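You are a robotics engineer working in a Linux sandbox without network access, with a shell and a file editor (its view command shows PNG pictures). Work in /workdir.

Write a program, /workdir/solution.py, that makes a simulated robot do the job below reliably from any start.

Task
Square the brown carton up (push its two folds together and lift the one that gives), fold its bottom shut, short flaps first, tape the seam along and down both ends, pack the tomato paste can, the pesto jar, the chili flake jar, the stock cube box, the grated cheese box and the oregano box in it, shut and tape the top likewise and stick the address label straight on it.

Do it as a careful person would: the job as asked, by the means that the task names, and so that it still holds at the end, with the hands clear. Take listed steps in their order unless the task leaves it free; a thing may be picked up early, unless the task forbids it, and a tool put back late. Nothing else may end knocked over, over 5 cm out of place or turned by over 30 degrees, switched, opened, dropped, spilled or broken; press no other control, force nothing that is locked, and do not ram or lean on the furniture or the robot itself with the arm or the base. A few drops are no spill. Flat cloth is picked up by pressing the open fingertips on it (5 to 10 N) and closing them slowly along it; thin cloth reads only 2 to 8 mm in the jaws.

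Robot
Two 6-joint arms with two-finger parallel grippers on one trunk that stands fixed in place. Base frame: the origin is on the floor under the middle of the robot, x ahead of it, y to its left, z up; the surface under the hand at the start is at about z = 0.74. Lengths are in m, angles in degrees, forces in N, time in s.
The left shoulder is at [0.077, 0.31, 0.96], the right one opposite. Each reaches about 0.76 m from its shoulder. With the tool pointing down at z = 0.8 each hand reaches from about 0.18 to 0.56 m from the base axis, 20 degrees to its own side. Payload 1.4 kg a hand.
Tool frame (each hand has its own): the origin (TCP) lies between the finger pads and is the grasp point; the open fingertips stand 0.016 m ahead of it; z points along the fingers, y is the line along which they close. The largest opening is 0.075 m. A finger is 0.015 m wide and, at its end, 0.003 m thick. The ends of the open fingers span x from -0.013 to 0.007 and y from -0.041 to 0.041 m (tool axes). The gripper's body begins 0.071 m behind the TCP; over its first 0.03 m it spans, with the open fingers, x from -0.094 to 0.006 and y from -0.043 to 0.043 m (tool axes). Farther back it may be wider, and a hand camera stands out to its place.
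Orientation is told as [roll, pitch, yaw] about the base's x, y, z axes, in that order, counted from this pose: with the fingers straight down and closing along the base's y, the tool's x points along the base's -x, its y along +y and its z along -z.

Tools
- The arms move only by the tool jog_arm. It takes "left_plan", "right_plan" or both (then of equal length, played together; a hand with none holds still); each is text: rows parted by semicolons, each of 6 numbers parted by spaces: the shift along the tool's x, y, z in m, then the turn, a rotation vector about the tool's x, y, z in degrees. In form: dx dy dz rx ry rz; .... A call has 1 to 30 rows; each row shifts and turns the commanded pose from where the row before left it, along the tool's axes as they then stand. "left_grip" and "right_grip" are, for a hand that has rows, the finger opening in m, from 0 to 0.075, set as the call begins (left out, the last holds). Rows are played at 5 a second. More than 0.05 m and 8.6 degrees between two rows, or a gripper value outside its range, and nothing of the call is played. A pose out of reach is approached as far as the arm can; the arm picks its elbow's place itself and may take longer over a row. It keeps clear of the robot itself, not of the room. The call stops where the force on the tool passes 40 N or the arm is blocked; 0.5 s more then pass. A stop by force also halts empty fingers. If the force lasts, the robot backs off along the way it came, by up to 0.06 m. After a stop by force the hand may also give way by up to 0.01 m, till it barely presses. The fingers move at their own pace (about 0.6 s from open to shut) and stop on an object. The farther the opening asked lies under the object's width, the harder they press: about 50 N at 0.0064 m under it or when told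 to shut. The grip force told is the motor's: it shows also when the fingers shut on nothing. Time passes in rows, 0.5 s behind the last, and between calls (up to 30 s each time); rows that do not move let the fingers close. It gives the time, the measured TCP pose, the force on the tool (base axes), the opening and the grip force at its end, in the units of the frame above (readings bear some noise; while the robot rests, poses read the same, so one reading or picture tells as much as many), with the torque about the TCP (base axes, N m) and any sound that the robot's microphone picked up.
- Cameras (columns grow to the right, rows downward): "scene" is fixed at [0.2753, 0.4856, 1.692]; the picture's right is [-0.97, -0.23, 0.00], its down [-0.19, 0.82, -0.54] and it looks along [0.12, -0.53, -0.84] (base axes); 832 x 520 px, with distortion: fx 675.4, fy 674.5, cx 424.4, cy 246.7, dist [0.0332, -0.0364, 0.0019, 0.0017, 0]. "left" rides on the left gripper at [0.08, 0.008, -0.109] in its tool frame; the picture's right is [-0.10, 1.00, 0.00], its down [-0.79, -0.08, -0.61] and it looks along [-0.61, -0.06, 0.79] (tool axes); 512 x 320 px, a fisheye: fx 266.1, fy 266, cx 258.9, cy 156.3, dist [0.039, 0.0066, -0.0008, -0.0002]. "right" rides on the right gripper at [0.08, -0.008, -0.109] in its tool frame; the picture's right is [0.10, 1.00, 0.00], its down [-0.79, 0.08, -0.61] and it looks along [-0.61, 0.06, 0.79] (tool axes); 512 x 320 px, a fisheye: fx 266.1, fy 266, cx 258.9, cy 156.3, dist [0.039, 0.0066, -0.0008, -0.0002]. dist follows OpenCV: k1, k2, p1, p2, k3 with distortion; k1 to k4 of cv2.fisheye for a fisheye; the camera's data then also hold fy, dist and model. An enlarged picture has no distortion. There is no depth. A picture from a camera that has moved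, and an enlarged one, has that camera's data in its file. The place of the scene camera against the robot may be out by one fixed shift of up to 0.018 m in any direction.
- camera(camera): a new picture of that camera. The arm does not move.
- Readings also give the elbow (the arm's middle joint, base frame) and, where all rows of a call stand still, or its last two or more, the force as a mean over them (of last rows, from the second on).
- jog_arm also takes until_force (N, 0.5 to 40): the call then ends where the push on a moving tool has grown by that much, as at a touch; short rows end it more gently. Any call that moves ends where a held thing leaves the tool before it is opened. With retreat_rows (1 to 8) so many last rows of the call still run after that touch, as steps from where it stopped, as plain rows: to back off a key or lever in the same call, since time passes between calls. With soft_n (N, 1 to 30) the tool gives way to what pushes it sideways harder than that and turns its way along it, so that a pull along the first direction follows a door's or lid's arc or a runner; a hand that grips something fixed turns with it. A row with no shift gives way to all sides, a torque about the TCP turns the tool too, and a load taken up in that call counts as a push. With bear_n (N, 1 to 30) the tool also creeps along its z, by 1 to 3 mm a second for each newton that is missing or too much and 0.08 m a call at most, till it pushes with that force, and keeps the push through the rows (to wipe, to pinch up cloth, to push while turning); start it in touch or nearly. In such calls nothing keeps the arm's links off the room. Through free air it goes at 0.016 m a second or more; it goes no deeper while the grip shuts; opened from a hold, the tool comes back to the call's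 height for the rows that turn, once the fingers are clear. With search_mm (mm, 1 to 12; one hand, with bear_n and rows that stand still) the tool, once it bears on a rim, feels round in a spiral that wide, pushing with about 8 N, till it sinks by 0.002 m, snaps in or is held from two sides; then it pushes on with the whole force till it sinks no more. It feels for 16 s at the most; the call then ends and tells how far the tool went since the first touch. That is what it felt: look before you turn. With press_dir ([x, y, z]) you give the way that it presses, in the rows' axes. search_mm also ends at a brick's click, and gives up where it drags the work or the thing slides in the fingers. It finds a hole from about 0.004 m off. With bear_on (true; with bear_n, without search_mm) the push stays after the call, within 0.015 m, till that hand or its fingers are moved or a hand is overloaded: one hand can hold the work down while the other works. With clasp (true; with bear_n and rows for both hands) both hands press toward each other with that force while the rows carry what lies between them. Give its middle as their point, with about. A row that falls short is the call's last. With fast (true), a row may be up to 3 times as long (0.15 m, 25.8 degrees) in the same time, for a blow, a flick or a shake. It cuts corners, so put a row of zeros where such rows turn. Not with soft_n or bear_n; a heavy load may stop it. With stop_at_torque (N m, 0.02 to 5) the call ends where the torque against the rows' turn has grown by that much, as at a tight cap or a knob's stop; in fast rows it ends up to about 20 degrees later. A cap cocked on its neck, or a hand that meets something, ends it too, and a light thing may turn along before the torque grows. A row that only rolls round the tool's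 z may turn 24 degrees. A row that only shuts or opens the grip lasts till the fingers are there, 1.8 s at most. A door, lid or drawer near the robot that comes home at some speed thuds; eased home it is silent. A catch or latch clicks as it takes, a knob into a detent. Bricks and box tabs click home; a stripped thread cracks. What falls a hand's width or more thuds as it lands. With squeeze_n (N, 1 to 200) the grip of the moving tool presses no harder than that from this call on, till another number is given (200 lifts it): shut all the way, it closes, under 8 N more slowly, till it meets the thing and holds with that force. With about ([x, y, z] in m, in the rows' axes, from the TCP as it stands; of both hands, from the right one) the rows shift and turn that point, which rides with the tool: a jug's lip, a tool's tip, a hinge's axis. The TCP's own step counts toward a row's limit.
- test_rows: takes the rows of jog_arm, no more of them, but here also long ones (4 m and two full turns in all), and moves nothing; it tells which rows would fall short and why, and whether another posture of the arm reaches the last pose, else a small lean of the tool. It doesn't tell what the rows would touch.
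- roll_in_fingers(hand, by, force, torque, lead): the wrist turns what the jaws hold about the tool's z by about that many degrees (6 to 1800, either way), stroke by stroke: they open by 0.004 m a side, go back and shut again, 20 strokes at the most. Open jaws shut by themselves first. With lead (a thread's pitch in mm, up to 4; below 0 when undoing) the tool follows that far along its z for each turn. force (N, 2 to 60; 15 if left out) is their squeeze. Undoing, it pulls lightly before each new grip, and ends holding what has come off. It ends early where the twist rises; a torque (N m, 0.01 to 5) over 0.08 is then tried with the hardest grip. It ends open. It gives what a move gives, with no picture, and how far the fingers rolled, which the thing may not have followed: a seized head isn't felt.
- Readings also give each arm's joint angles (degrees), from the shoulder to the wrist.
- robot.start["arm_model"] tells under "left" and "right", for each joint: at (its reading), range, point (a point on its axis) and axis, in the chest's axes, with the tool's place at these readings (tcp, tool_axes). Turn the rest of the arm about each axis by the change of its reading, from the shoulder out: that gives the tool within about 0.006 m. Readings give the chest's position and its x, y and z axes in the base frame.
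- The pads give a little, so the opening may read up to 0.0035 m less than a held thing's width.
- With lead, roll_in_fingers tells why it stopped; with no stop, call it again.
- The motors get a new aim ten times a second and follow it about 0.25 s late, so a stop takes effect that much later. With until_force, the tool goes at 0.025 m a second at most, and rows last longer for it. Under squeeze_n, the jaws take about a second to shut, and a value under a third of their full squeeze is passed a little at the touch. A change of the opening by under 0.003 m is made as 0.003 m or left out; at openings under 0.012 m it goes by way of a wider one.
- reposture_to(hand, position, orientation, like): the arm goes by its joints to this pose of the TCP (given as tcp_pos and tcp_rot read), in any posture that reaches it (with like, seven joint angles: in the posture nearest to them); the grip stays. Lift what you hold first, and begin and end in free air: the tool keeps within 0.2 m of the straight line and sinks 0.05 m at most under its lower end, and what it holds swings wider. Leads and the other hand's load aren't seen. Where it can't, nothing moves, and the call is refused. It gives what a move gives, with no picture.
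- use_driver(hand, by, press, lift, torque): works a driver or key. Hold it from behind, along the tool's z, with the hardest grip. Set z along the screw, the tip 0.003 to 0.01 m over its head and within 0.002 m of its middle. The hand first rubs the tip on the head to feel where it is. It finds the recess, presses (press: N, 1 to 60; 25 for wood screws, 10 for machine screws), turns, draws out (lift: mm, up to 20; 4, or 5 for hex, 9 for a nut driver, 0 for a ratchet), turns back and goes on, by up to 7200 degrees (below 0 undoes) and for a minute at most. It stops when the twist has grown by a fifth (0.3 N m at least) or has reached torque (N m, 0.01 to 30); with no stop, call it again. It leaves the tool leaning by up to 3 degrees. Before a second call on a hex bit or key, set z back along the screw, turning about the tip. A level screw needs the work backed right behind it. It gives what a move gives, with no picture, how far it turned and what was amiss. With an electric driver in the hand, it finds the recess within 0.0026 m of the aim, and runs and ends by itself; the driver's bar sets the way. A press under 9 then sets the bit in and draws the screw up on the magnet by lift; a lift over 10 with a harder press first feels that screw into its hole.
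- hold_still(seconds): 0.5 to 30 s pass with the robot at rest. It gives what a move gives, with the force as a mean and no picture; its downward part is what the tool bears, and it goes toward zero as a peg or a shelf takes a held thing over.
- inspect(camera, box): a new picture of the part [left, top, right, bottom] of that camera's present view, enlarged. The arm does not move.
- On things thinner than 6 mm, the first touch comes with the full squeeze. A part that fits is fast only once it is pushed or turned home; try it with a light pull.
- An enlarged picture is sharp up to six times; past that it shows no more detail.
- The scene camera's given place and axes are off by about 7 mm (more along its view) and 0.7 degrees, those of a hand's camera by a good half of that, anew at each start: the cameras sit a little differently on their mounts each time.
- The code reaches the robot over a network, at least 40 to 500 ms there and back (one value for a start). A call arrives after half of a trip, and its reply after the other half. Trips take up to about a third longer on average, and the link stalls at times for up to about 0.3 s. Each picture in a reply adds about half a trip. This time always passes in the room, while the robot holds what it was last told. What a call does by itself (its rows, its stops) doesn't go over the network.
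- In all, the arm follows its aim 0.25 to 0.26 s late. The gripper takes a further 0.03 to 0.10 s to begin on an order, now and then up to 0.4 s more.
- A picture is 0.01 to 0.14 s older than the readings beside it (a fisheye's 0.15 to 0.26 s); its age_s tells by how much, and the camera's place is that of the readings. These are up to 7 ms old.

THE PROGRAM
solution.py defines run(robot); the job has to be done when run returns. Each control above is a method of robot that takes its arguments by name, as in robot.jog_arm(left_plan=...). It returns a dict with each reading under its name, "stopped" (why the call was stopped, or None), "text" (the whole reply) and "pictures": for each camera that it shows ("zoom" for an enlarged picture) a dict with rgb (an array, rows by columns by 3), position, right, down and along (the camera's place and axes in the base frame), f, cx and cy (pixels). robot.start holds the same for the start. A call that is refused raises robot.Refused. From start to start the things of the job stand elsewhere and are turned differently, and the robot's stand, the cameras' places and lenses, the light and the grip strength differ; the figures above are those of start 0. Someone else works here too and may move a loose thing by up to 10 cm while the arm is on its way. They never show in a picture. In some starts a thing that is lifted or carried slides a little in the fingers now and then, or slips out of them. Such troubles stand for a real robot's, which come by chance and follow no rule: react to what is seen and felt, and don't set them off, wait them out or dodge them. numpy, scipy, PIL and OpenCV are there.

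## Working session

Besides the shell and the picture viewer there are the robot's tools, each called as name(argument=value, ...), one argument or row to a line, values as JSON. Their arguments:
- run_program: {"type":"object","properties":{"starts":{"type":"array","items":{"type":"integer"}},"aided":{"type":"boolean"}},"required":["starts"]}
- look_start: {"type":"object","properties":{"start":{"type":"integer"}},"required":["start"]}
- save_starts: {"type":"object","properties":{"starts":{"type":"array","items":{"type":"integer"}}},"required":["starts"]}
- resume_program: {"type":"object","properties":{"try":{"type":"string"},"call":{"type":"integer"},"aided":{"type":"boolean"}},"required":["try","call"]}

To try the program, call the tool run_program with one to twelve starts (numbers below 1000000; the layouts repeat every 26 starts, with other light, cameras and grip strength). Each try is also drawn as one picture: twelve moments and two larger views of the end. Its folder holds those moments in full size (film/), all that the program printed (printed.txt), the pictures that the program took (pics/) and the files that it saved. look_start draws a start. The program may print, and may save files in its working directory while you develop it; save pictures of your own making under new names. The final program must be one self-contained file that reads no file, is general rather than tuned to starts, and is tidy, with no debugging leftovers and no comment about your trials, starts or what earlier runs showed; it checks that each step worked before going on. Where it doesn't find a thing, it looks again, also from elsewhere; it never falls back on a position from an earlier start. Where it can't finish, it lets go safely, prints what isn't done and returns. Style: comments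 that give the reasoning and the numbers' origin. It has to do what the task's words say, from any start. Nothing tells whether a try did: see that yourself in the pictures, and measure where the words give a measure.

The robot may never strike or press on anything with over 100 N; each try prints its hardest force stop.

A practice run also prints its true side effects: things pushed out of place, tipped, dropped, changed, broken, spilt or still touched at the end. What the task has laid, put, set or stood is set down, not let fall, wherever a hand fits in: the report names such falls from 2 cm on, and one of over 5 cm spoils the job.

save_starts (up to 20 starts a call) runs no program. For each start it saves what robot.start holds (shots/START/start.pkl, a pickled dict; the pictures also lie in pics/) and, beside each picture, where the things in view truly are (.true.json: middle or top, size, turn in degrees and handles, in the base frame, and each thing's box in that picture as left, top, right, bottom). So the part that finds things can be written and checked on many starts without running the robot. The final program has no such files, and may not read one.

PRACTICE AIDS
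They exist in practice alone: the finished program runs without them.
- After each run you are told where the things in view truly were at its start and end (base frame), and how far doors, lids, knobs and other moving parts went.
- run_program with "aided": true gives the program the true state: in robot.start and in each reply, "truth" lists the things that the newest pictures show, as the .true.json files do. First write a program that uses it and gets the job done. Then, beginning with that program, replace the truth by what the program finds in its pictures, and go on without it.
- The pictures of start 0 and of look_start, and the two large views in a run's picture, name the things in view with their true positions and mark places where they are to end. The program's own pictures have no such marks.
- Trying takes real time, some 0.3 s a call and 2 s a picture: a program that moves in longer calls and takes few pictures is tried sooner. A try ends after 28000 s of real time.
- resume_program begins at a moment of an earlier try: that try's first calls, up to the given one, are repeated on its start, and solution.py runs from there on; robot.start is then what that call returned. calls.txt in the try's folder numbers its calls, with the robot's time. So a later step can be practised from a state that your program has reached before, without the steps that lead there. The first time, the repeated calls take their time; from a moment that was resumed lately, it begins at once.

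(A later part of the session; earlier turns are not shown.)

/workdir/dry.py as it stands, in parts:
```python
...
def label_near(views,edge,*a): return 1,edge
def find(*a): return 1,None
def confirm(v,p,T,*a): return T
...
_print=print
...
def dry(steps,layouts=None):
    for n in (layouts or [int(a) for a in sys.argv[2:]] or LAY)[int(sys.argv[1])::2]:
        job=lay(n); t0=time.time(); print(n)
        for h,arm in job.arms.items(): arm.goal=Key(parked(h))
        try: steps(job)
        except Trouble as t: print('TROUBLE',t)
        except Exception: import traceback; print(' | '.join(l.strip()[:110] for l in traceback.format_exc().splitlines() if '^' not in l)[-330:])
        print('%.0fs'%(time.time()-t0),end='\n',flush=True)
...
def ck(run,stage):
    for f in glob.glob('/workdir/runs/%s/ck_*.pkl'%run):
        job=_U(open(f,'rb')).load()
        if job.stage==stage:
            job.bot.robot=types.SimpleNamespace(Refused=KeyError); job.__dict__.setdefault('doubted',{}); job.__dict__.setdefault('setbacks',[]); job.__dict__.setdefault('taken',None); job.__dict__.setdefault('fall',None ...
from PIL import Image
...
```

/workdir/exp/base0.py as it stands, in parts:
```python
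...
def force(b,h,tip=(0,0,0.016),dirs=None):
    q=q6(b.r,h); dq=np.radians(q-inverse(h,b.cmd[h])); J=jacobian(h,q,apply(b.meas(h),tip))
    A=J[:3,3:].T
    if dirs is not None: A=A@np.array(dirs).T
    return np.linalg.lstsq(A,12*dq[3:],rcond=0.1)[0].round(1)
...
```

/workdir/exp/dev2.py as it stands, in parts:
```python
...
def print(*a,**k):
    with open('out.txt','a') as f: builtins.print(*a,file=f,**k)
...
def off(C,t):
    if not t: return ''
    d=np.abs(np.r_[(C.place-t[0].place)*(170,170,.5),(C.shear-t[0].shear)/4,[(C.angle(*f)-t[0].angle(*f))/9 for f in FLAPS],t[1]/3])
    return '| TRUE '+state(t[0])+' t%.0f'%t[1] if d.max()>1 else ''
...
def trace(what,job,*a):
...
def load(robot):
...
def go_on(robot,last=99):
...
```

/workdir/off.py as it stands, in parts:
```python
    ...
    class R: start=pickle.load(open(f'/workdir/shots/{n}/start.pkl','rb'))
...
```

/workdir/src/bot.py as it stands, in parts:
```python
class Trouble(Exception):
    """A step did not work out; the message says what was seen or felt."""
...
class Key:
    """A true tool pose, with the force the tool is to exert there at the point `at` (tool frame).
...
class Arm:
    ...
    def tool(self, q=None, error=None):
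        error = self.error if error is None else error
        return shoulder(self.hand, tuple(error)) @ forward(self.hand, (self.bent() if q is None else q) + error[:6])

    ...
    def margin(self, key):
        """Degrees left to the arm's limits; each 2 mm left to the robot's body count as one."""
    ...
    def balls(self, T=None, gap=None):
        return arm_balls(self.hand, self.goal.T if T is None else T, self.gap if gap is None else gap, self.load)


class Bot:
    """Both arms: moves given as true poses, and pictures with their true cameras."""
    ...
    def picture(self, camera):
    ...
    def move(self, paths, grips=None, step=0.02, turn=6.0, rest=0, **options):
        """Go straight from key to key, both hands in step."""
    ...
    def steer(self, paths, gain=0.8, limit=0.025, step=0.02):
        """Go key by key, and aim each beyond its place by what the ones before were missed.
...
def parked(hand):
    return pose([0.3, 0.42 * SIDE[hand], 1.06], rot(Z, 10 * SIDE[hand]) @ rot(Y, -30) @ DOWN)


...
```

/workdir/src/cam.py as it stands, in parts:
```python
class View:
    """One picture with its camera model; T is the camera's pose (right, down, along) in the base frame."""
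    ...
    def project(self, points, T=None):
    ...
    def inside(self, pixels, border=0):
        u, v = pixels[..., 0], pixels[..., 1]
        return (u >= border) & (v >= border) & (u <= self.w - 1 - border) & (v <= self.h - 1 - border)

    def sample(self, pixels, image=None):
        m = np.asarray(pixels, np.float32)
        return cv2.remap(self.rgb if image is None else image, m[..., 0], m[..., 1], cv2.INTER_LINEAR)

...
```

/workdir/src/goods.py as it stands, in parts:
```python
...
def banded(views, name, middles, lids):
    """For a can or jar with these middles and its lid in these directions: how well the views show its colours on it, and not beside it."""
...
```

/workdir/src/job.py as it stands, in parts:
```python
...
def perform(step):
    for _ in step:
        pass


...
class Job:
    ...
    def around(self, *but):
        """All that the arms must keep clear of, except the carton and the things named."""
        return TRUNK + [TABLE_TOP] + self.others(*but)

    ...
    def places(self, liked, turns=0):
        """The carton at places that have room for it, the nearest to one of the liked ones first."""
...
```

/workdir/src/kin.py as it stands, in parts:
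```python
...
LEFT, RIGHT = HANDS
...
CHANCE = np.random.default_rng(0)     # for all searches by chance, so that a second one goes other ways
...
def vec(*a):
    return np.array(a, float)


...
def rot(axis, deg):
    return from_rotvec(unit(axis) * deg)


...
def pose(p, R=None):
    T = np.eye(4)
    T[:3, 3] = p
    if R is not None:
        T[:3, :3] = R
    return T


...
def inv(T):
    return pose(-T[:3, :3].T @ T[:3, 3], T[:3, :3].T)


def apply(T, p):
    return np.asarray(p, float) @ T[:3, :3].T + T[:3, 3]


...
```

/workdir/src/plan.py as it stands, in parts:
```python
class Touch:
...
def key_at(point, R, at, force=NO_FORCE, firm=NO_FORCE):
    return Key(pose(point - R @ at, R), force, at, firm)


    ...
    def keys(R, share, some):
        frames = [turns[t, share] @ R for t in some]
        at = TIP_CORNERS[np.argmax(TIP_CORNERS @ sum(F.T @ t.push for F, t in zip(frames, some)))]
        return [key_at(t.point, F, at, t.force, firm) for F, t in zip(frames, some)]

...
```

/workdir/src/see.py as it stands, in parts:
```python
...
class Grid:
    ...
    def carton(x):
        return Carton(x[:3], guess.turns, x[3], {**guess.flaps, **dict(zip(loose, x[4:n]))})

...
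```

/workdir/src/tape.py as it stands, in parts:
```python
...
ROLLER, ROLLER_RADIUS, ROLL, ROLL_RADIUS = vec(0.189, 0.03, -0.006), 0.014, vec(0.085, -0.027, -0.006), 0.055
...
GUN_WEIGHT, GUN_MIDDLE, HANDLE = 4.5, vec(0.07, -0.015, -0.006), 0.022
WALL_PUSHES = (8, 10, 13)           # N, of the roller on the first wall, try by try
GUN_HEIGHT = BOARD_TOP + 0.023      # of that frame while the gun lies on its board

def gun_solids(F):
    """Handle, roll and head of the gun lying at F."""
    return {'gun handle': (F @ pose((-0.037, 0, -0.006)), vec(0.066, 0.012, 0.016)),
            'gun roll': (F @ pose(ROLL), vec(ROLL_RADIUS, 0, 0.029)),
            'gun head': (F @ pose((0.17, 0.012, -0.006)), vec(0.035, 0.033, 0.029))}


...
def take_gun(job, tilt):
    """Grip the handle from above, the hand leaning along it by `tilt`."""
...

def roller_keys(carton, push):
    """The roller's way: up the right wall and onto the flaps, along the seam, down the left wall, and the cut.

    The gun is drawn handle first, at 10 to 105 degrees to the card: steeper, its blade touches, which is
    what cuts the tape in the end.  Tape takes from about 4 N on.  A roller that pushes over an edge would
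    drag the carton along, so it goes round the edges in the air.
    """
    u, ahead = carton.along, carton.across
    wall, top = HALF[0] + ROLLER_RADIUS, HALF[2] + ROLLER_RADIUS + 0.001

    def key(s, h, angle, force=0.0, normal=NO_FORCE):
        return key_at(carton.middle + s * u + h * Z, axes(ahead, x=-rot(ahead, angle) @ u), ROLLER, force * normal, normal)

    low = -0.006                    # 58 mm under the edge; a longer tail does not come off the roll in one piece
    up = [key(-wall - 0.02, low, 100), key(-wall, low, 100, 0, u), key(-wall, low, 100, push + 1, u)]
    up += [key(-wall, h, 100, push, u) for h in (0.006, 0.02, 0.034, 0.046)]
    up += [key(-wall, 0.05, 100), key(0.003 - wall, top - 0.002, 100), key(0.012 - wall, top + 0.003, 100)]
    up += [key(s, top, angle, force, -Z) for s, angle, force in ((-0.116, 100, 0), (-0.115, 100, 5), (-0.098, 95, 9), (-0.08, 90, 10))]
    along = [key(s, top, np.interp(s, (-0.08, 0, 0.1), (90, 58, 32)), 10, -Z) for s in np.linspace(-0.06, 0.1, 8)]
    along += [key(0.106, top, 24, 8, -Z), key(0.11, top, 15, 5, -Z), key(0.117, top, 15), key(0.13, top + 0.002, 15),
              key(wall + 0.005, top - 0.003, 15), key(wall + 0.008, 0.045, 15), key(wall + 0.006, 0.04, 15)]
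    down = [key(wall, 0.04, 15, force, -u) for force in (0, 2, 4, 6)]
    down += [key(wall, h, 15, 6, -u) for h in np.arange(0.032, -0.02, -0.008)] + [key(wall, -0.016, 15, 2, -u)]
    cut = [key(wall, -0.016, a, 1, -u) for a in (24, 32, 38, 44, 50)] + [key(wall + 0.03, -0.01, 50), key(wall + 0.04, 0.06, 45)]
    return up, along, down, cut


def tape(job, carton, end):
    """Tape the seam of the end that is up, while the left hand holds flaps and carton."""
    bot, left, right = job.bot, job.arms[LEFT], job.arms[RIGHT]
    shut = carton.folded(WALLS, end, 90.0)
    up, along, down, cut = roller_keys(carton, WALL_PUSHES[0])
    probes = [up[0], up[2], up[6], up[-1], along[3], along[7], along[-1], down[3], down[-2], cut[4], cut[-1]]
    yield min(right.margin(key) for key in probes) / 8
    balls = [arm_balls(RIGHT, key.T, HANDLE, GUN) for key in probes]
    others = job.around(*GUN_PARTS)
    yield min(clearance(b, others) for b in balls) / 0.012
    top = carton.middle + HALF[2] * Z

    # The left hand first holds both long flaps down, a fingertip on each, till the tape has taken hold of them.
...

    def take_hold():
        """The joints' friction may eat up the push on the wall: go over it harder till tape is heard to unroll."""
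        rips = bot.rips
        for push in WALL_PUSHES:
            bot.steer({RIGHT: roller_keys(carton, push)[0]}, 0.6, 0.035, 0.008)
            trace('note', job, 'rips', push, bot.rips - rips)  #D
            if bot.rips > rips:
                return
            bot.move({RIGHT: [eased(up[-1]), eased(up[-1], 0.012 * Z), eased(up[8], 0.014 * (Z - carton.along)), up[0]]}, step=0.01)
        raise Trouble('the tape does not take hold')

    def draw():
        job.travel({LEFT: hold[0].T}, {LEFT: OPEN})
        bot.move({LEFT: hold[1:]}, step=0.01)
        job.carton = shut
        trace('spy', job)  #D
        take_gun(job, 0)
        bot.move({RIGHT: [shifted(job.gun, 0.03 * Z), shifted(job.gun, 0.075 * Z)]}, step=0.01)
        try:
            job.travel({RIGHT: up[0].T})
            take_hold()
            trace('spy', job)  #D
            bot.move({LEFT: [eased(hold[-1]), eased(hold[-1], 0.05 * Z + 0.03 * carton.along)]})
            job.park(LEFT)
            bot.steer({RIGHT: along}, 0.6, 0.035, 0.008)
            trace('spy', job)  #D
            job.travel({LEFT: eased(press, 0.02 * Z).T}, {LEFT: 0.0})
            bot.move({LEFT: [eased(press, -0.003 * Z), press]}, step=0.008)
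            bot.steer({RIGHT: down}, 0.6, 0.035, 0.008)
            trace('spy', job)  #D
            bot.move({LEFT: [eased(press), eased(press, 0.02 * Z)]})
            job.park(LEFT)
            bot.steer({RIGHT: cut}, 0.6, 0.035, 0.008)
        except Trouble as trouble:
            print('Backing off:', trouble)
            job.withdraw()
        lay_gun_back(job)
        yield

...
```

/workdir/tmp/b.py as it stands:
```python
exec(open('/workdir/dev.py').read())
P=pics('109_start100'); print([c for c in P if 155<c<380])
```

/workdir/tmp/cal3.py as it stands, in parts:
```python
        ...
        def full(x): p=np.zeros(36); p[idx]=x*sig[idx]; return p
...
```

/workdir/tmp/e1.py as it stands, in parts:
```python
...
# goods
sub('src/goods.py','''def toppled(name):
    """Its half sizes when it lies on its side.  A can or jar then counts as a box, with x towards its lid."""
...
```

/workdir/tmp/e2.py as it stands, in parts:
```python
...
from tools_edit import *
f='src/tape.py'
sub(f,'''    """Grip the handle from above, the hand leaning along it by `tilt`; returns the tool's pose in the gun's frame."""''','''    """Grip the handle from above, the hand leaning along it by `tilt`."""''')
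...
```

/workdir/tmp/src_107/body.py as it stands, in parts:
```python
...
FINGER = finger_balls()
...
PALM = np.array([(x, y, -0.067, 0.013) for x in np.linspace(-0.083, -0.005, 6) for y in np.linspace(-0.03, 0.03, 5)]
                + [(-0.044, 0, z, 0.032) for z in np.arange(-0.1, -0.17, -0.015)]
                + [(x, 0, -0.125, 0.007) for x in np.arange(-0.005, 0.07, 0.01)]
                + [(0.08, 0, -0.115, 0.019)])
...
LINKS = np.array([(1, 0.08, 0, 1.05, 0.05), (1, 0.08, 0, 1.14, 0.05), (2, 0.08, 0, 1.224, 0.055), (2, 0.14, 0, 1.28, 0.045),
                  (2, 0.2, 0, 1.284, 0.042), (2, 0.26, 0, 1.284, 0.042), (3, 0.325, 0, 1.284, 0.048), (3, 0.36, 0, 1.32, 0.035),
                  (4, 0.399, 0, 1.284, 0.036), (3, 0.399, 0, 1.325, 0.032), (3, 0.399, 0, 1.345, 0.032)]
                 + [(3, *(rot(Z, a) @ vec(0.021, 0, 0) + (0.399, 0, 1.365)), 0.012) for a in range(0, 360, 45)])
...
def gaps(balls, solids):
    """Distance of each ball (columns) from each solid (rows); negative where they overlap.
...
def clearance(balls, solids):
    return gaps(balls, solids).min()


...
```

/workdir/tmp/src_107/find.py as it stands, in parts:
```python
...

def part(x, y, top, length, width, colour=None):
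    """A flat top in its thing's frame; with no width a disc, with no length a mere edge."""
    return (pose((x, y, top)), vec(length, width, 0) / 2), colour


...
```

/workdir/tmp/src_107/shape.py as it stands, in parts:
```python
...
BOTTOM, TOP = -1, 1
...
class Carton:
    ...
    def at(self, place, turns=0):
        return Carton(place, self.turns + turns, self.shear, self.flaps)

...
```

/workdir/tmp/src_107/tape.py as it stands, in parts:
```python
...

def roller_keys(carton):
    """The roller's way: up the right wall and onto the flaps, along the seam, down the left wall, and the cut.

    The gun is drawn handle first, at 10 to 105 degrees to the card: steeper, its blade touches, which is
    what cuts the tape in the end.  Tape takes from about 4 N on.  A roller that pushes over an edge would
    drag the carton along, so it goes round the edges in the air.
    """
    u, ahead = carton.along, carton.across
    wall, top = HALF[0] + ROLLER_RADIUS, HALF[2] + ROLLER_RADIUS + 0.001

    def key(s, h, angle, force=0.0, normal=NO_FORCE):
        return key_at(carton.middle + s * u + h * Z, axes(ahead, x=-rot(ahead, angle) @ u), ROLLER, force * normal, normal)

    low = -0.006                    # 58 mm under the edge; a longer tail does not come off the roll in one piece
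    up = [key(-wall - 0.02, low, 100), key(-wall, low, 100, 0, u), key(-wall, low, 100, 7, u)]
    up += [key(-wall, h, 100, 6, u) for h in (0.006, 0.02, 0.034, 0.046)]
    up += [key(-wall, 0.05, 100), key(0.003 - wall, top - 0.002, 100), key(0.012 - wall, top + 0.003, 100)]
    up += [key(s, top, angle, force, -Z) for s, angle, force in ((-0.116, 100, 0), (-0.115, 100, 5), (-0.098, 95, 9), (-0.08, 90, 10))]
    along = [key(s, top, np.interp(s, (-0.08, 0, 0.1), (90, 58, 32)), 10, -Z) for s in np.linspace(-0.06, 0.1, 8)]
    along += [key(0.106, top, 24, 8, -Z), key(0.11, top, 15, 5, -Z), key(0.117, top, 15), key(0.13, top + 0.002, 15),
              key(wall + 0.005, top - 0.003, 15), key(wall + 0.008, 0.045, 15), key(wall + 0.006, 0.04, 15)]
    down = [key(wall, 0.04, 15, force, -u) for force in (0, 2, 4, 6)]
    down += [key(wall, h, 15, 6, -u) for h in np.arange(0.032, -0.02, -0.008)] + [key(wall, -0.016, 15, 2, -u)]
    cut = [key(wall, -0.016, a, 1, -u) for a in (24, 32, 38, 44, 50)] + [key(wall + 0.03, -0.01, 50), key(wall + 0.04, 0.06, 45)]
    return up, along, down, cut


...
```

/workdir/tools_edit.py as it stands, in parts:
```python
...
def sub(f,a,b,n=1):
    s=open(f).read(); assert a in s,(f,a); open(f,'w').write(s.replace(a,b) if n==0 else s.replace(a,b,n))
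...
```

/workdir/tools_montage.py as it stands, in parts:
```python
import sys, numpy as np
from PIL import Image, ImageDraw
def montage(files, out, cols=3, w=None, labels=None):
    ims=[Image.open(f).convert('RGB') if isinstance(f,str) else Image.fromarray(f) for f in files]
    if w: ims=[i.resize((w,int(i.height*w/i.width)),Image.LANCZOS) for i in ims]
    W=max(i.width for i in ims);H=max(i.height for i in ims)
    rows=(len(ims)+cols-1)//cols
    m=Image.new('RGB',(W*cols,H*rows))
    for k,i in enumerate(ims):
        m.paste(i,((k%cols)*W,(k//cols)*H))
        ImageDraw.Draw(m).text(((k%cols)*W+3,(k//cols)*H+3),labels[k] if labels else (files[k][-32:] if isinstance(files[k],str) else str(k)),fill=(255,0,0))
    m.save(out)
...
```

View /workdir/tmp/m.png

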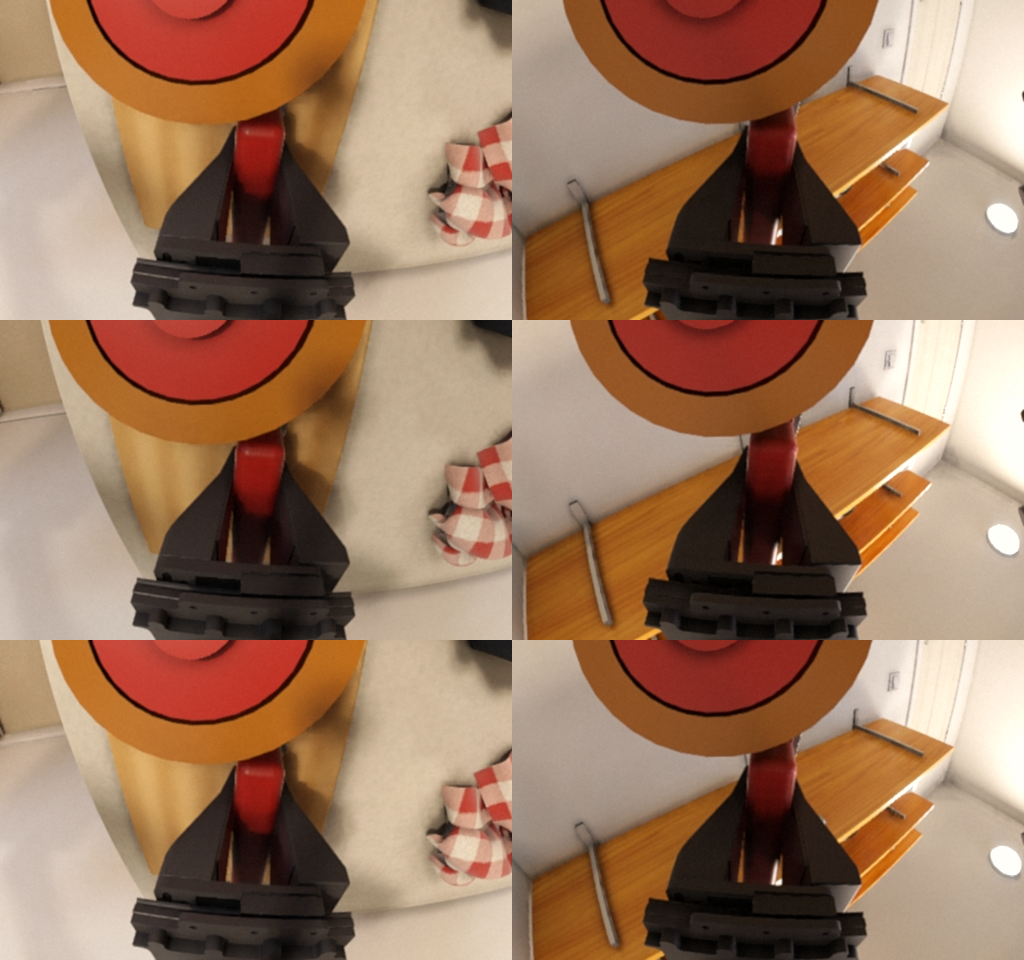

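```bash
cd /workdir && cat src/body.py; sed -n '/def pass_each_other/,$p' src/bot.py
```

```text
OPEN = 0.075
TIP = vec(0.001, 0, 0.016)          # middle of the fingertips' end edge, tool frame


def finger_balls():
    """One finger as small balls (x, y outward from its pad, z, radius), measured on enlarged pictures."""
    balls = []
    for z in (0.0145, 0.008, 0.0, -0.008, -0.016, -0.024, -0.032, -0.04, -0.048):
        rear = np.interp(-z, (-0.016, 0.015, 0.03, 0.042), (-0.005, -0.04, -0.06, -0.095))
        thick = np.interp(-z, (-0.016, 0.045), (0.003, 0.024))
        for x in np.linspace(0.007, rear, int((0.007 - rear) / 0.009) + 2):
            radius = thick * np.interp(x, (rear, 0.007), (0.6, 1)) / 2
            balls.append((np.clip(x, rear + radius, 0.007 - radius), radius, z, radius))
    return np.array(balls)


FINGER = finger_balls()
# Rail plate, motor, the camera's stalk and the camera (tool frame).
PALM = np.array([(x, y, -0.067, 0.013) for x in np.linspace(-0.083, -0.005, 6) for y in np.linspace(-0.03, 0.03, 5)]
                + [(-0.044, 0, z, 0.032) for z in np.arange(-0.1, -0.17, -0.015)]
                + [(x, 0, -0.125, 0.007) for x in np.arange(-0.005, 0.07, 0.01)]
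                + [(0.08, 0, -0.115, 0.019)])
# Link number, place in the zero posture (y from the arm's plane) and radius; last the wrist motor's flat end.
LINKS = np.array([(1, 0.08, 0, 1.05, 0.05), (1, 0.08, 0, 1.14, 0.05), (2, 0.08, 0, 1.224, 0.055), (2, 0.14, 0, 1.28, 0.045),
                  (2, 0.2, 0, 1.284, 0.042), (2, 0.26, 0, 1.284, 0.042), (3, 0.325, 0, 1.284, 0.048), (3, 0.36, 0, 1.32, 0.035),
                  (4, 0.399, 0, 1.284, 0.036), (3, 0.399, 0, 1.325, 0.032), (3, 0.399, 0, 1.345, 0.032)]
                 + [(3, *(rot(Z, a) @ vec(0.021, 0, 0) + (0.399, 0, 1.365)), 0.012) for a in range(0, 360, 45)])


@functools.lru_cache(64)
def hand_balls(gap):
    fingers = [FINGER * [1, s, 1, 1] + [0, s * gap / 2, 0, 0] for s in (-1, 1)]
    return np.vstack(fingers + [PALM])


def link_balls(hand, frames):
    return np.column_stack([each_moved(frames[LINKS[:, 0].astype(int)], LINKS[:, 1:4] + 0.3 * SIDE[hand] * Y), LINKS[:, 4]])


def arm_balls(hand, T, gap, load=None):
    """The arm with its tool at T as balls in the base frame; load is what it holds, in the tool frame."""
    riding = hand_balls(gap) if load is None else np.vstack([hand_balls(gap), load])
    return np.vstack([link_balls(hand, link_frames(hand, inverse(hand, T))[0]), carried(riding, T)])


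def box(centre, size, yaw=0.0):
    return pose(centre, rot(Z, yaw)), np.asarray(size, float) / 2


def gaps(balls, solids):
    """Distance of each ball (columns) from each solid (rows); negative where they overlap.

    A solid is (pose, half sizes): a box, or with no second size a cylinder about its z.
    """
    frames, half = np.array([T for T, _ in solids]), np.array([h for _, h in solids])
    d = np.abs((balls[None, :, :3] - frames[:, None, :3, 3]) @ frames[:, :3, :3])
    turned_ones = half[:, 1] == 0
    d[turned_ones, :, 0] = np.hypot(d[turned_ones, :, 0], d[turned_ones, :, 1])
    d[turned_ones, :, 1] = -1
    d -= half[:, None]
    outside = np.maximum(d, 0)
    return np.sqrt(np.einsum('sbi,sbi->sb', outside, outside)) + np.minimum(np.maximum(np.maximum(d[..., 0], d[..., 1]), d[..., 2]), 0) - balls[:, 3]


def distances(balls, solids):
    return gaps(balls, solids).min(0)


def clearance(balls, solids):
    return gaps(balls, solids).min()


def skin(solid):
    """A solid's upright sides as balls without size."""
    T, half = solid
    ring = np.array([rot(Z, a)[:2, 0] for a in range(0, 360, 15)])
    ring = ring * half[0] if half[1] == 0 else ring / np.abs(ring).max(1, keepdims=True) * half[:2]
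    return np.array([(*apply(T, (*p, z)), 0.0) for p in ring for z in (-half[2], 0, half[2])])


def carried(balls, T):
    return np.column_stack([apply(T, balls[:, :3]), balls[:, 3]])


def apart(a, b):
    """Least distance between two sets of balls."""
    return (cdist(a[:, :3], b[:, :3]) - a[:, 3:] - b[:, 3]).min()


# The robot's shelf and the posts that its arms stand on, each with the margin that the robot itself keeps.
SHELF = box((-0.03, 0, 0.829), (0.396, 0.856, 0.078))
POSTS = [(pose((0.06, 0.3 * s, 0.935)), vec(0.072, 0, 0.076)) for s in SIDE.values()]


def body_room(balls):
    """How much nearer to its own body the robot would let an arm come."""
    return min(clearance(balls[2:], [SHELF]), clearance(balls[6:], POSTS), apart(balls[len(LINKS):], balls[:3]))
    def pass_each_other(self, ways):
        count = max(map(len, ways.values()))
        padded = {h: w + w[-1:] * (count - len(w)) for h, w in ways.items()}
        for i in range(count - 1):
            legs = [[self.arms[h].balls(forward(h, q)) for q in np.linspace(inverse(h, w[i]), inverse(h, w[i + 1]), 12)]
                    for h, w in padded.items()]
            if min(apart(a, b) for a, b in zip(*legs)) < 0.02:
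                return False
        return True

    def route(self, hand, goal, obstacles, room, grip=None):
        """Poses to pass through, or None.  Near its ends a way may be as tight as those ends are."""
        arm, other = self.arms[hand], self.arms[OTHER[hand]].balls()
        start, gap = arm.goal.T, max(arm.gap, grip or 0)
        if arm.margin(goal) < 0.5:
            return None

        def free(T):
            balls = arm.balls(T, gap)
            return min(clearance(balls, obstacles), apart(balls, other) - 0.01, body_room(balls) + 0.015)

        ends = [(T[:3, 3], free(T)) for T in (start, goal)]

        def is_open(q):
            T = forward(hand, q)
            return free(T) >= min([room] + [c - 0.002 + 0.1 * np.linalg.norm(T[:3, 3] - p) for p, c in ends])

        def grow(tree, target):
            """Lead the way that ends nearest to the target on towards it; tells whether it got there."""
            way = min(tree, key=lambda w: np.linalg.norm((w[-1] - target) / JOINT_STEP))
            leg = joint_leg(way[-1], target)[1:]
            reached = list(itertools.takewhile(is_open, leg))
            if reached and arm.margin(forward(hand, reached[-1])) > 1:
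                tree.append(way + reached[-1:])
                return len(reached) == len(leg)

        def shortest(way):
            skips = (i for i in range(len(way) - 1, 1, -1) if all(map(is_open, joint_leg(way[0], way[i]))))
            return way[:1] + shortest(way[next(skips, 1):]) if len(way) > 2 else way

        # Two trees of ways grow from the ends till they can be joined: at first each climbs to where there is
        # most room, then they branch by chance, mostly near their ends or an easy posture.
        trees = [[inverse(hand, start)]], [[inverse(hand, goal)]]
        if all(map(is_open, joint_leg(trees[0][0][0], trees[1][0][0]))):
            return [start, goal]
        climbed = [start, goal]
        for attempt in range(900):
            side = attempt % 2
            near, far = trees[side], trees[1 - side]
            if attempt < 16:
                climbed[side] = way_up(arm, climbed[side], gap, arm.load, obstacles, 0.015)[-1]
                target = inverse(hand, climbed[side])
            else:
                around = near[CHANCE.integers(len(near))][-1] if CHANCE.random() < 0.7 else inverse(hand, parked(hand))
                target = np.clip(around + CHANCE.normal(size=6) * JOINT_STEP * CHANCE.choice((2, 6)), Q_LOW + 6, Q_HIGH - 6)
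            grow(near, target)
            if grow(far, near[-1][-1]):
                way = shortest((near[-1] + far[-1][-2::-1])[::1 - 2 * side])
                return [start] + [forward(hand, q) for q in way[1:-1]] + [goal]
        return None

    def close(self, hand, gap):
        """Shut the fingers to that gap.  The jolt of a first touch may halt them; then they go on from there."""
        try:
            self.move({hand: [self.arms[hand].goal]}, {hand: gap}, rest=2)
        except Trouble:
            self.move({hand: [self.arms[hand].goal]}, {hand: gap}, rest=2)

    def wait(self, seconds):
        self.call('hold_still', seconds=seconds)


def parked(hand):
    return pose([0.3, 0.42 * SIDE[hand], 1.06], rot(Z, 10 * SIDE[hand]) @ rot(Y, -30) @ DOWN)


def stride(A, B, step, turn):
    """How many rows of that size lie between two poses."""
    D = inv(A) @ B
    return max(np.linalg.norm(D[:3, 3]) / step, np.linalg.norm(rotvec(D[:3, :3])) / turn)


def joint_leg(a, b):
    return np.linspace(a, b, int(max(np.abs(b - a) / JOINT_STEP)) + 2)
```

View /workdir/runs/117_start100/film/10_619s.png

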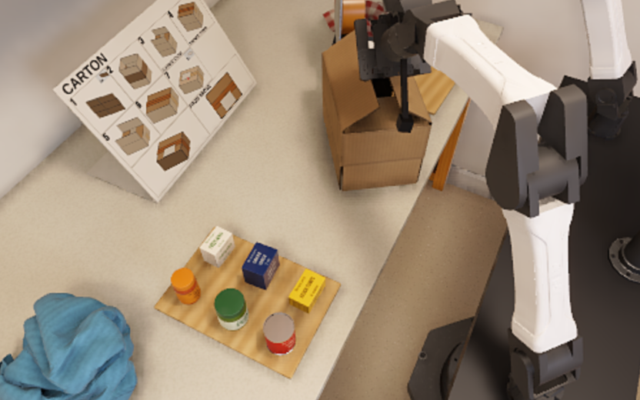

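```bash
cd /workdir && cat > tmp/a.py <<'E'
exec(open('/workdir/dry.py').read())
job=ck('109_start100',6); L,R=job.arms[LEFT],job.arms[RIGHT]
f0=Bot.follow
def part_of(i):
    n=len(LINKS); f=2*len(FINGER)
    return 'link%d'%i if i<n else 'finger' if i<n+f else 'palm%d'%(i-n-f) if i<n+f+len(PALM) else 'gun%d'%(i-n-f-len(PALM))
def f(self,aims,*a,**k):
    if R.weight and RIGHT in aims and LEFT not in aims and L.goal.force.any() and not k.get('step'):
        lb=L.balls(); q=[R.aim]+aims[RIGHT]; _print('left',np.round(L.goal.T[:3,3],3),np.round(L.goal.T[:3,2],2),'n',len(q))
        for a_,b_ in zip(q,q[1:]):
            for s in np.linspace(0,1,7)[1:]:
                T=R.tool(a_+s*(b_-a_)); rb=R.balls(T); D=cdist(rb[:,:3],lb[:,:3])-rb[:,3:]-lb[:,3]; i,j=np.unravel_index(D.argmin(),D.shape)
                G=gaps(rb,job.carton.panels); p,k2=np.unravel_index(G.argmin(),G.shape)
                _print(np.rint(1000*apply(T,ROLLER)),'arms %.0f'%(1000*D.min()),part_of(i),part_of(j),'carton %.0f'%(1000*G.min()),part_of(k2),'other %.0f'%(1000*clearance(rb,job.around())))
        raise KeyError
    return f0(self,aims,*a,**k)
Bot.follow=f
for C in (job.carton, job.carton.at(vec(0.502,-0.121,36.4))):
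    j=job; job.carton=C; job.things.update(gun_solids(job.gun)); R.load=R.weight=None
    for h,arm in job.arms.items(): arm.goal=Key(parked(h))
    try: perform(tape(job,C,BOTTOM))
    except KeyError: pass
E
python3 tmp/a.py
```

```text
left [ 0.476 -0.088  0.945] [ 0.42 -0.57 -0.71] n 9
[ 528. -329.  787.] arms 242 gun28 finger carton 61 gun30 other 2
[ 528. -328.  791.] arms 239 gun28 finger carton 59 gun30 other 6
[ 528. -326.  794.] arms 236 gun28 finger carton 58 gun30 other 9
[ 527. -325.  798.] arms 233 gun28 finger carton 57 gun30 other 12
[ 527. -324.  802.] arms 231 gun28 finger carton 55 gun30 other 15
[ 527. -323.  806.] arms 228 gun28 finger carton 54 gun30 other 18
[ 527. -323.  808.] arms 227 gun28 finger carton 54 gun30 other 19
[ 527. -322.  810.] arms 226 gun28 finger carton 54 gun30 other 20
[ 527. -322.  811.] arms 225 gun28 finger carton 54 gun30 other 20
[ 527. -322.  813.] arms 225 gun28 finger carton 54 gun30 other 20
[ 527. -322.  815.] arms 224 gun28 finger carton 54 gun30 other 20
[ 527. -322.  816.] arms 223 gun28 finger carton 54 gun30 other 20
[ 527. -322.  818.] arms 222 gun28 finger carton 54 gun30 other 20
[ 527. -322.  820.] arms 221 gun28 finger carton 54 gun30 other 20
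[ 527. -322.  821.] arms 221 gun28 finger carton 54 gun30 other 20
[ 527. -322.  823.] arms 220 gun28 finger carton 54 gun30 other 20
[ 527. -322.  825.] arms 219 gun28 finger carton 54 gun30 other 21
[ 527. -322.  826.] arms 219 gun28 finger carton 54 gun30 other 20
[ 527. -322.  828.] arms 218 gun28 finger carton 54 gun30 other 20
[ 527. -322.  829.] arms 217 gun28 finger carton 54 gun29 other 20
[ 527. -322.  831.] arms 217 gun28 finger carton 54 gun29 other 20
[ 527. -322.  832.] arms 216 gun28 finger carton 54 gun29 other 20
[ 527. -322.  834.] arms 216 gun28 finger carton 54 gun29 other 20
[ 527. -322.  835.] arms 215 gun28 finger carton 54 gun29 other 20
[ 527. -322.  837.] arms 214 gun28 finger carton 54 gun29 other 20
[ 526. -322.  838.] arms 214 gun28 finger carton 54 gun29 other 20
[ 526. -322.  840.] arms 213 gun28 finger carton 53 gun30 other 21
[ 526. -322.  841.] arms 213 gun28 finger carton 53 gun30 other 21
[ 526. -322.  843.] arms 212 gun28 finger carton 53 gun30 other 21
[ 526. -322.  844.] arms 212 gun28 finger carton 53 gun30 other 22
[ 526. -322.  846.] arms 211 gun28 finger carton 53 gun30 other 22
[ 526. -322.  847.] arms 211 gun28 finger carton 53 gun30 other 23
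[ 526. -322.  849.] arms 210 gun28 finger carton 53 gun30 other 23
[ 526. -322.  850.] arms 210 gun28 finger carton 53 gun30 other 24
[ 526. -322.  852.] arms 209 gun28 finger carton 53 gun30 other 24
[ 526. -322.  853.] arms 209 gun28 finger carton 53 gun30 other 25
[ 526. -322.  855.] arms 208 gun28 finger carton 53 gun30 other 26
[ 526. -322.  856.] arms 208 gun28 finger carton 53 gun30 other 27
[ 526. -322.  858.] arms 207 gun28 finger carton 53 gun30 other 27
[ 526. -322.  859.] arms 207 gun28 finger carton 53 gun30 other 28
[ 526. -322.  861.] arms 206 gun28 finger carton 53 gun30 other 29
[ 526. -322.  862.] arms 206 gun28 finger carton 53 gun30 other 30
[ 526. -322.  864.] arms 206 gun28 finger carton 53 gun30 other 31
[ 526. -322.  865.] arms 205 gun28 finger carton 53 gun30 other 32
[ 526. -322.  867.] arms 205 gun28 finger carton 53 gun30 other 33
[ 526. -322.  868.] arms 204 gun28 finger carton 53 gun30 other 34
[ 526. -322.  870.] arms 204 gun28 finger carton 53 gun30 other 35
[ 526. -322.  871.] arms 204 gun28 finger carton 53 gun30 other 36
left [ 0.483 -0.096  0.945] [ 0.42 -0.57 -0.71] n 9
[ 528. -329.  787.] arms 234 gun28 finger carton 51 gun30 other 2
[ 528. -328.  791.] arms 231 gun28 finger carton 49 gun30 other 6
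[ 528. -326.  794.] arms 228 gun28 finger carton 48 gun30 other 9
[ 527. -325.  798.] arms 225 gun28 finger carton 47 gun30 other 12
[ 527. -324.  802.] arms 222 gun28 finger carton 45 gun30 other 15
[ 527. -323.  806.] arms 219 gun28 finger carton 44 gun30 other 18
[ 527. -323.  808.] arms 218 gun28 finger carton 44 gun30 other 19
[ 527. -322.  810.] arms 217 gun28 finger carton 44 gun30 other 20
[ 527. -322.  811.] arms 216 gun28 finger carton 44 gun30 other 20
[ 527. -322.  813.] arms 216 gun28 finger carton 44 gun30 other 20
[ 527. -322.  815.] arms 215 gun28 finger carton 44 gun30 other 20
[ 527. -322.  816.] arms 214 gun28 finger carton 44 gun30 other 20
[ 527. -322.  818.] arms 213 gun28 finger carton 44 gun30 other 20
[ 527. -322.  820.] arms 212 gun28 finger carton 44 gun30 other 20
[ 527. -322.  821.] arms 212 gun28 finger carton 44 gun30 other 20
[ 527. -322.  823.] arms 211 gun28 finger carton 44 gun30 other 20
[ 527. -322.  825.] arms 210 gun28 finger carton 44 gun30 other 21
[ 527. -322.  826.] arms 209 gun28 finger carton 44 gun29 other 20
[ 527. -322.  828.] arms 209 gun28 finger carton 44 gun29 other 20
[ 527. -322.  829.] arms 208 gun28 finger carton 44 gun29 other 20
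[ 527. -322.  831.] arms 208 gun28 finger carton 44 gun29 other 20
[ 527. -322.  832.] arms 207 gun28 finger carton 44 gun29 other 20
[ 527. -322.  834.] arms 206 gun28 finger carton 44 gun29 other 20
[ 527. -322.  835.] arms 206 gun28 finger carton 43 gun29 other 20
[ 527. -322.  837.] arms 205 gun28 finger carton 43 gun29 other 20
[ 526. -322.  838.] arms 205 gun28 finger carton 43 gun29 other 20
[ 526. -322.  840.] arms 204 gun28 finger carton 43 gun30 other 21
[ 526. -322.  841.] arms 203 gun28 finger carton 43 gun30 other 21
[ 526. -322.  843.] arms 203 gun28 finger carton 43 gun30 other 21
[ 526. -322.  844.] arms 202 gun28 finger carton 43 gun30 other 22
[ 526. -322.  846.] arms 202 gun28 finger carton 43 gun30 other 22
[ 526. -322.  847.] arms 201 gun28 finger carton 43 gun30 other 23
[ 526. -322.  849.] arms 201 gun28 finger carton 43 gun30 other 23
[ 526. -322.  850.] arms 200 gun28 finger carton 43 gun30 other 24
[ 526. -322.  852.] arms 200 gun28 finger carton 43 gun30 other 24
[ 526. -322.  853.] arms 199 gun28 finger carton 43 gun30 other 25
[ 526. -322.  855.] arms 199 gun28 finger carton 43 gun30 other 26
[ 526. -322.  856.] arms 198 gun28 finger carton 43 gun30 other 27
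[ 526. -322.  858.] arms 198 gun28 finger carton 43 gun30 other 27
[ 526. -322.  859.] arms 197 gun28 finger carton 43 gun30 other 28
[ 526. -322.  861.] arms 197 gun28 finger carton 43 gun30 other 29
[ 526. -322.  862.] arms 196 gun28 finger carton 43 gun30 other 30
[ 526. -322.  864.] arms 196 gun28 finger carton 43 gun30 other 31
[ 526. -322.  865.] arms 195 gun28 finger carton 43 gun30 other 32
[ 526. -322.  867.] arms 195 gun28 finger carton 42 gun30 other 33
[ 526. -322.  868.] arms 195 gun28 finger carton 42 gun30 other 34
[ 526. -322.  870.] arms 194 gun28 finger carton 42 gun30 other 35
[ 526. -322.  871.] arms 194 gun28 finger carton 42 gun30 other 36
```

```bash
cd /workdir && sed -i "s/and not k.get('step'):/and R.goal.T[2,3]>0.95:/; s/np.linspace(0,1,7)\[1:\]/np.linspace(0,1,5)[1:]/; s/for C in (job.carton, job.carton.at(vec(0.502,-0.121,36.4))):/for C in (job.carton.at(vec(0.502,-0.121,36.4)),):/" tmp/a.py && python3 tmp/a.py | head -24
```

```text
left [ 0.483 -0.096  0.945] [ 0.42 -0.57 -0.71] n 4
[ 569. -287.  952.] arms 161 gun28 finger carton 37 gun35 other 81
[ 568. -240. 1036.] arms 111 gun28 finger carton 72 gun36 other 130
[ 533. -193. 1104.] arms 79 gun28 finger carton 134 gun27 other 138
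[ 480. -158. 1145.] arms 43 gun30 link18 carton 190 gun34 other 143
[ 518. -183. 1088.] arms 56 gun28 finger carton 139 gun34 other 142
[ 557. -212. 1035.] arms 87 gun28 finger carton 92 gun28 other 141
[ 596. -243.  989.] arms 141 gun30 finger carton 56 gun29 other 139
[ 634. -275.  951.] arms 198 gun30 finger carton 69 gun28 other 121
[ 631. -270.  936.] arms 195 gun13 finger carton 59 gun30 other 107
[ 627. -264.  921.] arms 190 palm29 finger carton 51 gun30 other 93
[ 622. -258.  907.] arms 185 palm29 finger carton 43 gun30 other 82
[ 617. -252.  893.] arms 180 palm29 finger carton 35 gun30 other 71
```

```bash
cd /workdir && cat > tmp/a.py <<'E'
exec(open('/workdir/dev.py').read())
from scipy.optimize import minimize
def V_(a):
    V=View.__new__(View); V.__dict__.update(a); V.screens=[]; V.smooth=cv2.GaussianBlur(V.rgb.astype(np.float32),(0,0),0.7); return V
def ringfit(V,T,R=0.0375):
    cam=inv(T)@V.T; a=np.radians(np.arange(110,251,4)); out=np.column_stack([np.cos(a),np.sin(a),0*a])
    red=np.log(V.smooth[...,0]+8)
    def score(c):
        px=[V.project(c[:,None]+(R+d)*out,cam) for d in (-0.002,0,0.002)]
        ok=V.inside(px[0],2)&V.inside(px[2],2); s=[V.sample(p,red) for p in px]
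        return ((np.minimum(s[0],s[2])-s[1])*ok).sum(1)/(ok.sum(1)+5)
    best=vec(0.085,-0.027,-0.035); rng=np.random.default_rng(0); tries=best+rng.normal(size=(3000,3))*0.005
    for sp in (0.0015,0.0006,0.0003,0.0001,0):
        s=score(tries); b=np.argsort(-s)[:8]; tries=np.vstack([tries[b],np.repeat(tries[b],40,0)+sp*rng.normal(size=(320,3))])
    return tries[0],s[b[0]]
for run in ('116','117'):
  for tag,a,T,g in pickle.load(open('/workdir/runs/%s_start100/gun.pkl'%run,'rb')):
    c,s=ringfit(V_(a),T); print(run,tag,np.round(1000*c,1),'%.2f'%s,end='\n' if tag=='wall' else ' | ')
E
python3 tmp/a.py
```

```text
116 grip [ 84.4 -27.1 -27.1] 0.98 | 116 lift [ 84.3 -27.1 -26.7] 0.97 | 116 wall [ 84.4 -26.9 -26.8] 1.24
116 grip [ 84.9 -27.1 -28.5] 0.98 | 116 lift [ 85.2 -26.9 -28.8] 0.98 | 116 wall [ 85.2 -26.8 -28.8] 1.23
116 grip [ 86.6 -27.2 -26.1] 1.01 | 116 lift [ 86.4 -27.  -25.1] 1.01 | 116 wall [ 86.6 -26.9 -25.3] 1.21
116 grip [ 85.5 -27.1 -27.5] 0.99 | 116 lift [ 85.4 -27.  -27.1] 1.00 | 116 wall [ 85.5 -26.4 -31.6] 1.21
117 grip [ 87.6 -27.1 -27.1] 1.06 | 117 wall [ 87.6 -26.8 -26.6] 1.24
117 grip [ 87.9 -27.1 -27.6] 1.07 | 117 wall [ 89.3 -26.8 -22.8] 1.18
117 grip [ 87.3 -27.  -26.4] 1.06 | 117 wall [ 88.9 -26.6 -22. ] 1.14
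```

```bash
cd /workdir && python3 - <<'E'
from tools_edit import *
s=open('src/tape.py').read()
a=s.index("    def take_hold():"); b=s.index("    def draw():")
s=s[:a]+s[b:]
s=s.replace("WALL_PUSHES = (8, 10, 13)           # N, of the roller on the first wall, try by try\n","")
s=s.replace("def roller_keys(carton, push)","def roller_keys(carton)").replace("roller_keys(carton, WALL_PUSHES[0])","roller_keys(carton)").replace("100, push + 1, u","100, 8, u").replace("100, push, u)","100, 7, u)")
s=s.replace("""        take_gun(job, 0)
        bot.move(""","""        take_gun(job, 0)
        gripped, rips = roll_height(job), bot.rips
        bot.move(""")
s=s.replace("            take_hold()\n","""            lead_roller(job, up, gripped)
            if bot.rips == rips:
                raise Trouble('no tape is heard to come off the roll')
""")
for n in ('along','down','cut'): s=s.replace("bot.steer({RIGHT: %s}, 0.6, 0.035, 0.008)"%n,"lead_roller(job, %s, gripped)"%n)
s=s.replace("def tape(job, carton, end):",'''def roll_height(job):
    """The z of the dark ring round the roll's core, in the tool's frame, as the hand's camera sees it; nan if it does not."""
    view, out = job.bot.picture(RIGHT), np.array([rot(Z, a)[:, 0] for a in range(110, 251, 4)])
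    camera, red = inv(job.arms[RIGHT].tool()) @ view.T, np.log(view.smooth[..., 0] + 8)

    def darkness(middles):
        pixels = [view.project(middles[:, None] + radius * out, camera) for radius in (0.0355, 0.0375, 0.0395)]
        (inner, ring, outer), shown = (view.sample(p, red) for p in pixels), view.inside(pixels[0], 2)
        return ((np.minimum(inner, outer) - ring) * shown).sum(1) / (shown.sum(1) + 5)

    score, middle = fittest(darkness, (*ROLL[:2], -0.027), (0.005, 0.002, 0.006), 3000)
    return middle[2] if score > 0.4 else np.nan


def lead_roller(job, keys, gripped):
    """Steer the roller along the keys.  The gun may have turned in the fingers since it was gripped, and 3 degrees
    put the roller 10 mm off the seam; so the hand turns back by as much, if its joints have room for that."""
    arm = job.arms[RIGHT]
    turn = np.nan_to_num(math.degrees((roll_height(job) - gripped) / ROLL[0]))
    trace('glance', job, 'gun', turn / 10, vec(0, 0))  #D

    def corrected(key):
        options = [key_at(apply(key.T, ROLLER), key.T[:3, :3] @ rot(Y, share * turn), rot(Y, -turn) @ ROLLER, key.force, key.firm)
                   for share in (1, 0.5, 0)]
        return max(options, key=lambda option: min(arm.margin(option), 3))

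    job.bot.steer({RIGHT: [corrected(key) for key in keys]}, 0.6, 0.035, 0.008)


def tape(job, carton, end):''')
open('src/tape.py','w').write(s)
sub('src/goods.py',"""    T, half = solid
    tries = CHANCE.normal(size=(600, 3)) * (1, 1, 8)
    for spread in (0.3, 0.15, 0.07, 0.0):
        middles, turns = T[:3, 3] + tries * (0.012, 0.012, 0), np.radians(20 * tries[:, 2])
        scores = banded(views, name, middles, np.column_stack([np.cos(turns), np.sin(turns), 0 * turns]) if half[1] else np.tile(Z, (len(tries), 1)))
        best = np.argsort(-scores)[:8]
        tries = np.vstack([tries[best], np.repeat(tries[best], 25, 0) + spread * CHANCE.normal(size=(200, 3))])
    return scores[best[0]], (pose(middles[best[0]], rot(Z, math.degrees(turns[best[0]]))), half)
""","""    T, half = solid

    def scores(places):
        turns = np.radians(places[:, 2])
        lids = np.column_stack([np.cos(turns), np.sin(turns), 0 * turns]) if half[1] else np.tile(Z, (len(places), 1))
        return banded(views, name, np.column_stack([places[:, :2], np.full(len(places), T[2, 3])]), lids)

    score, (x, y, turn) = fittest(scores, (*T[:2, 3], 0), (0.012, 0.012, 20), 600, (1, 1, 8))
    return score, (pose((x, y, T[2, 3]), rot(Z, turn)), half)
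""")
sub('src/find.py',"def part(",'''def fittest(scores, guess, spread, count, wider=1):
    """Search by chance round a guess, ever more narrowly round the eight best: the best score and where it is."""
    tries = guess + CHANCE.normal(size=(count, len(guess))) * spread * wider
    for share in (0.3, 0.15, 0.07, 0.03):
        best = tries[np.argsort(-scores(tries))[:8]]
        tries = np.vstack([best, np.repeat(best, 25, 0) + share * CHANCE.normal(size=(200, len(guess))) * spread])
    return max(zip(scores(tries), tries), key=first)


def part(''')
sub('dry.py',"def find(*a)","def roll_height(job): job.bot.rips+=1; return 0\ndef find(*a)")
sub('dry.py',"job.bot.robot=types","job.bot.rips=0; job.bot.robot=types")
E
grep -n "Bot\b" off.py | head; cat > exp/t3.py <<'E'
@guarded
def run(robot): go_on(robot,6)
E
./mk.sh exp/dev2.py exp/t3.py; cat > tmp/a.py <<'E'
exec(open('/workdir/off.py').read())
import pickle,types
for run in ('116','117'):
  for tag,a,T,g in pickle.load(open('/workdir/runs/%s_start100/gun.pkl'%run,'rb')):
    V=View.__new__(View); V.__dict__.update(a); V.smooth=cv2.GaussianBlur(V.rgb.astype(np.float32),(0,0),0.7)
    N=types.SimpleNamespace; job=N(bot=N(picture=lambda h:V),arms={RIGHT:N(tool=lambda:T)})
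    print(tag,*['%.1f'%(1000*roll_height(job)) for i in range(3)],end='\n' if tag=='wall' else ' | ')
E
python3 tmp/a.py
```

```text
grip -27.1 -27.2 -27.1 | lift -26.8 -26.9 -26.9 | wall -27.0 -27.1 -26.9
grip -28.6 -28.5 -28.6 | lift -28.7 -28.7 -28.8 | wall -28.8 -28.8 -28.7
grip -26.0 -26.2 -26.1 | lift -24.9 -25.1 -25.0 | wall -25.3 -25.3 -25.6
grip -27.5 -27.4 -27.4 | lift -26.9 -27.0 -27.2 | wall -31.8 -31.7 -31.7
grip -27.0 -26.9 -27.2 | wall -26.7 -26.6 -26.7
grip -27.6 -27.6 -27.4 | wall -22.6 -22.6 -22.5
grip -25.7 -25.7 -26.2 | wall -20.8 -20.7 -21.3
```

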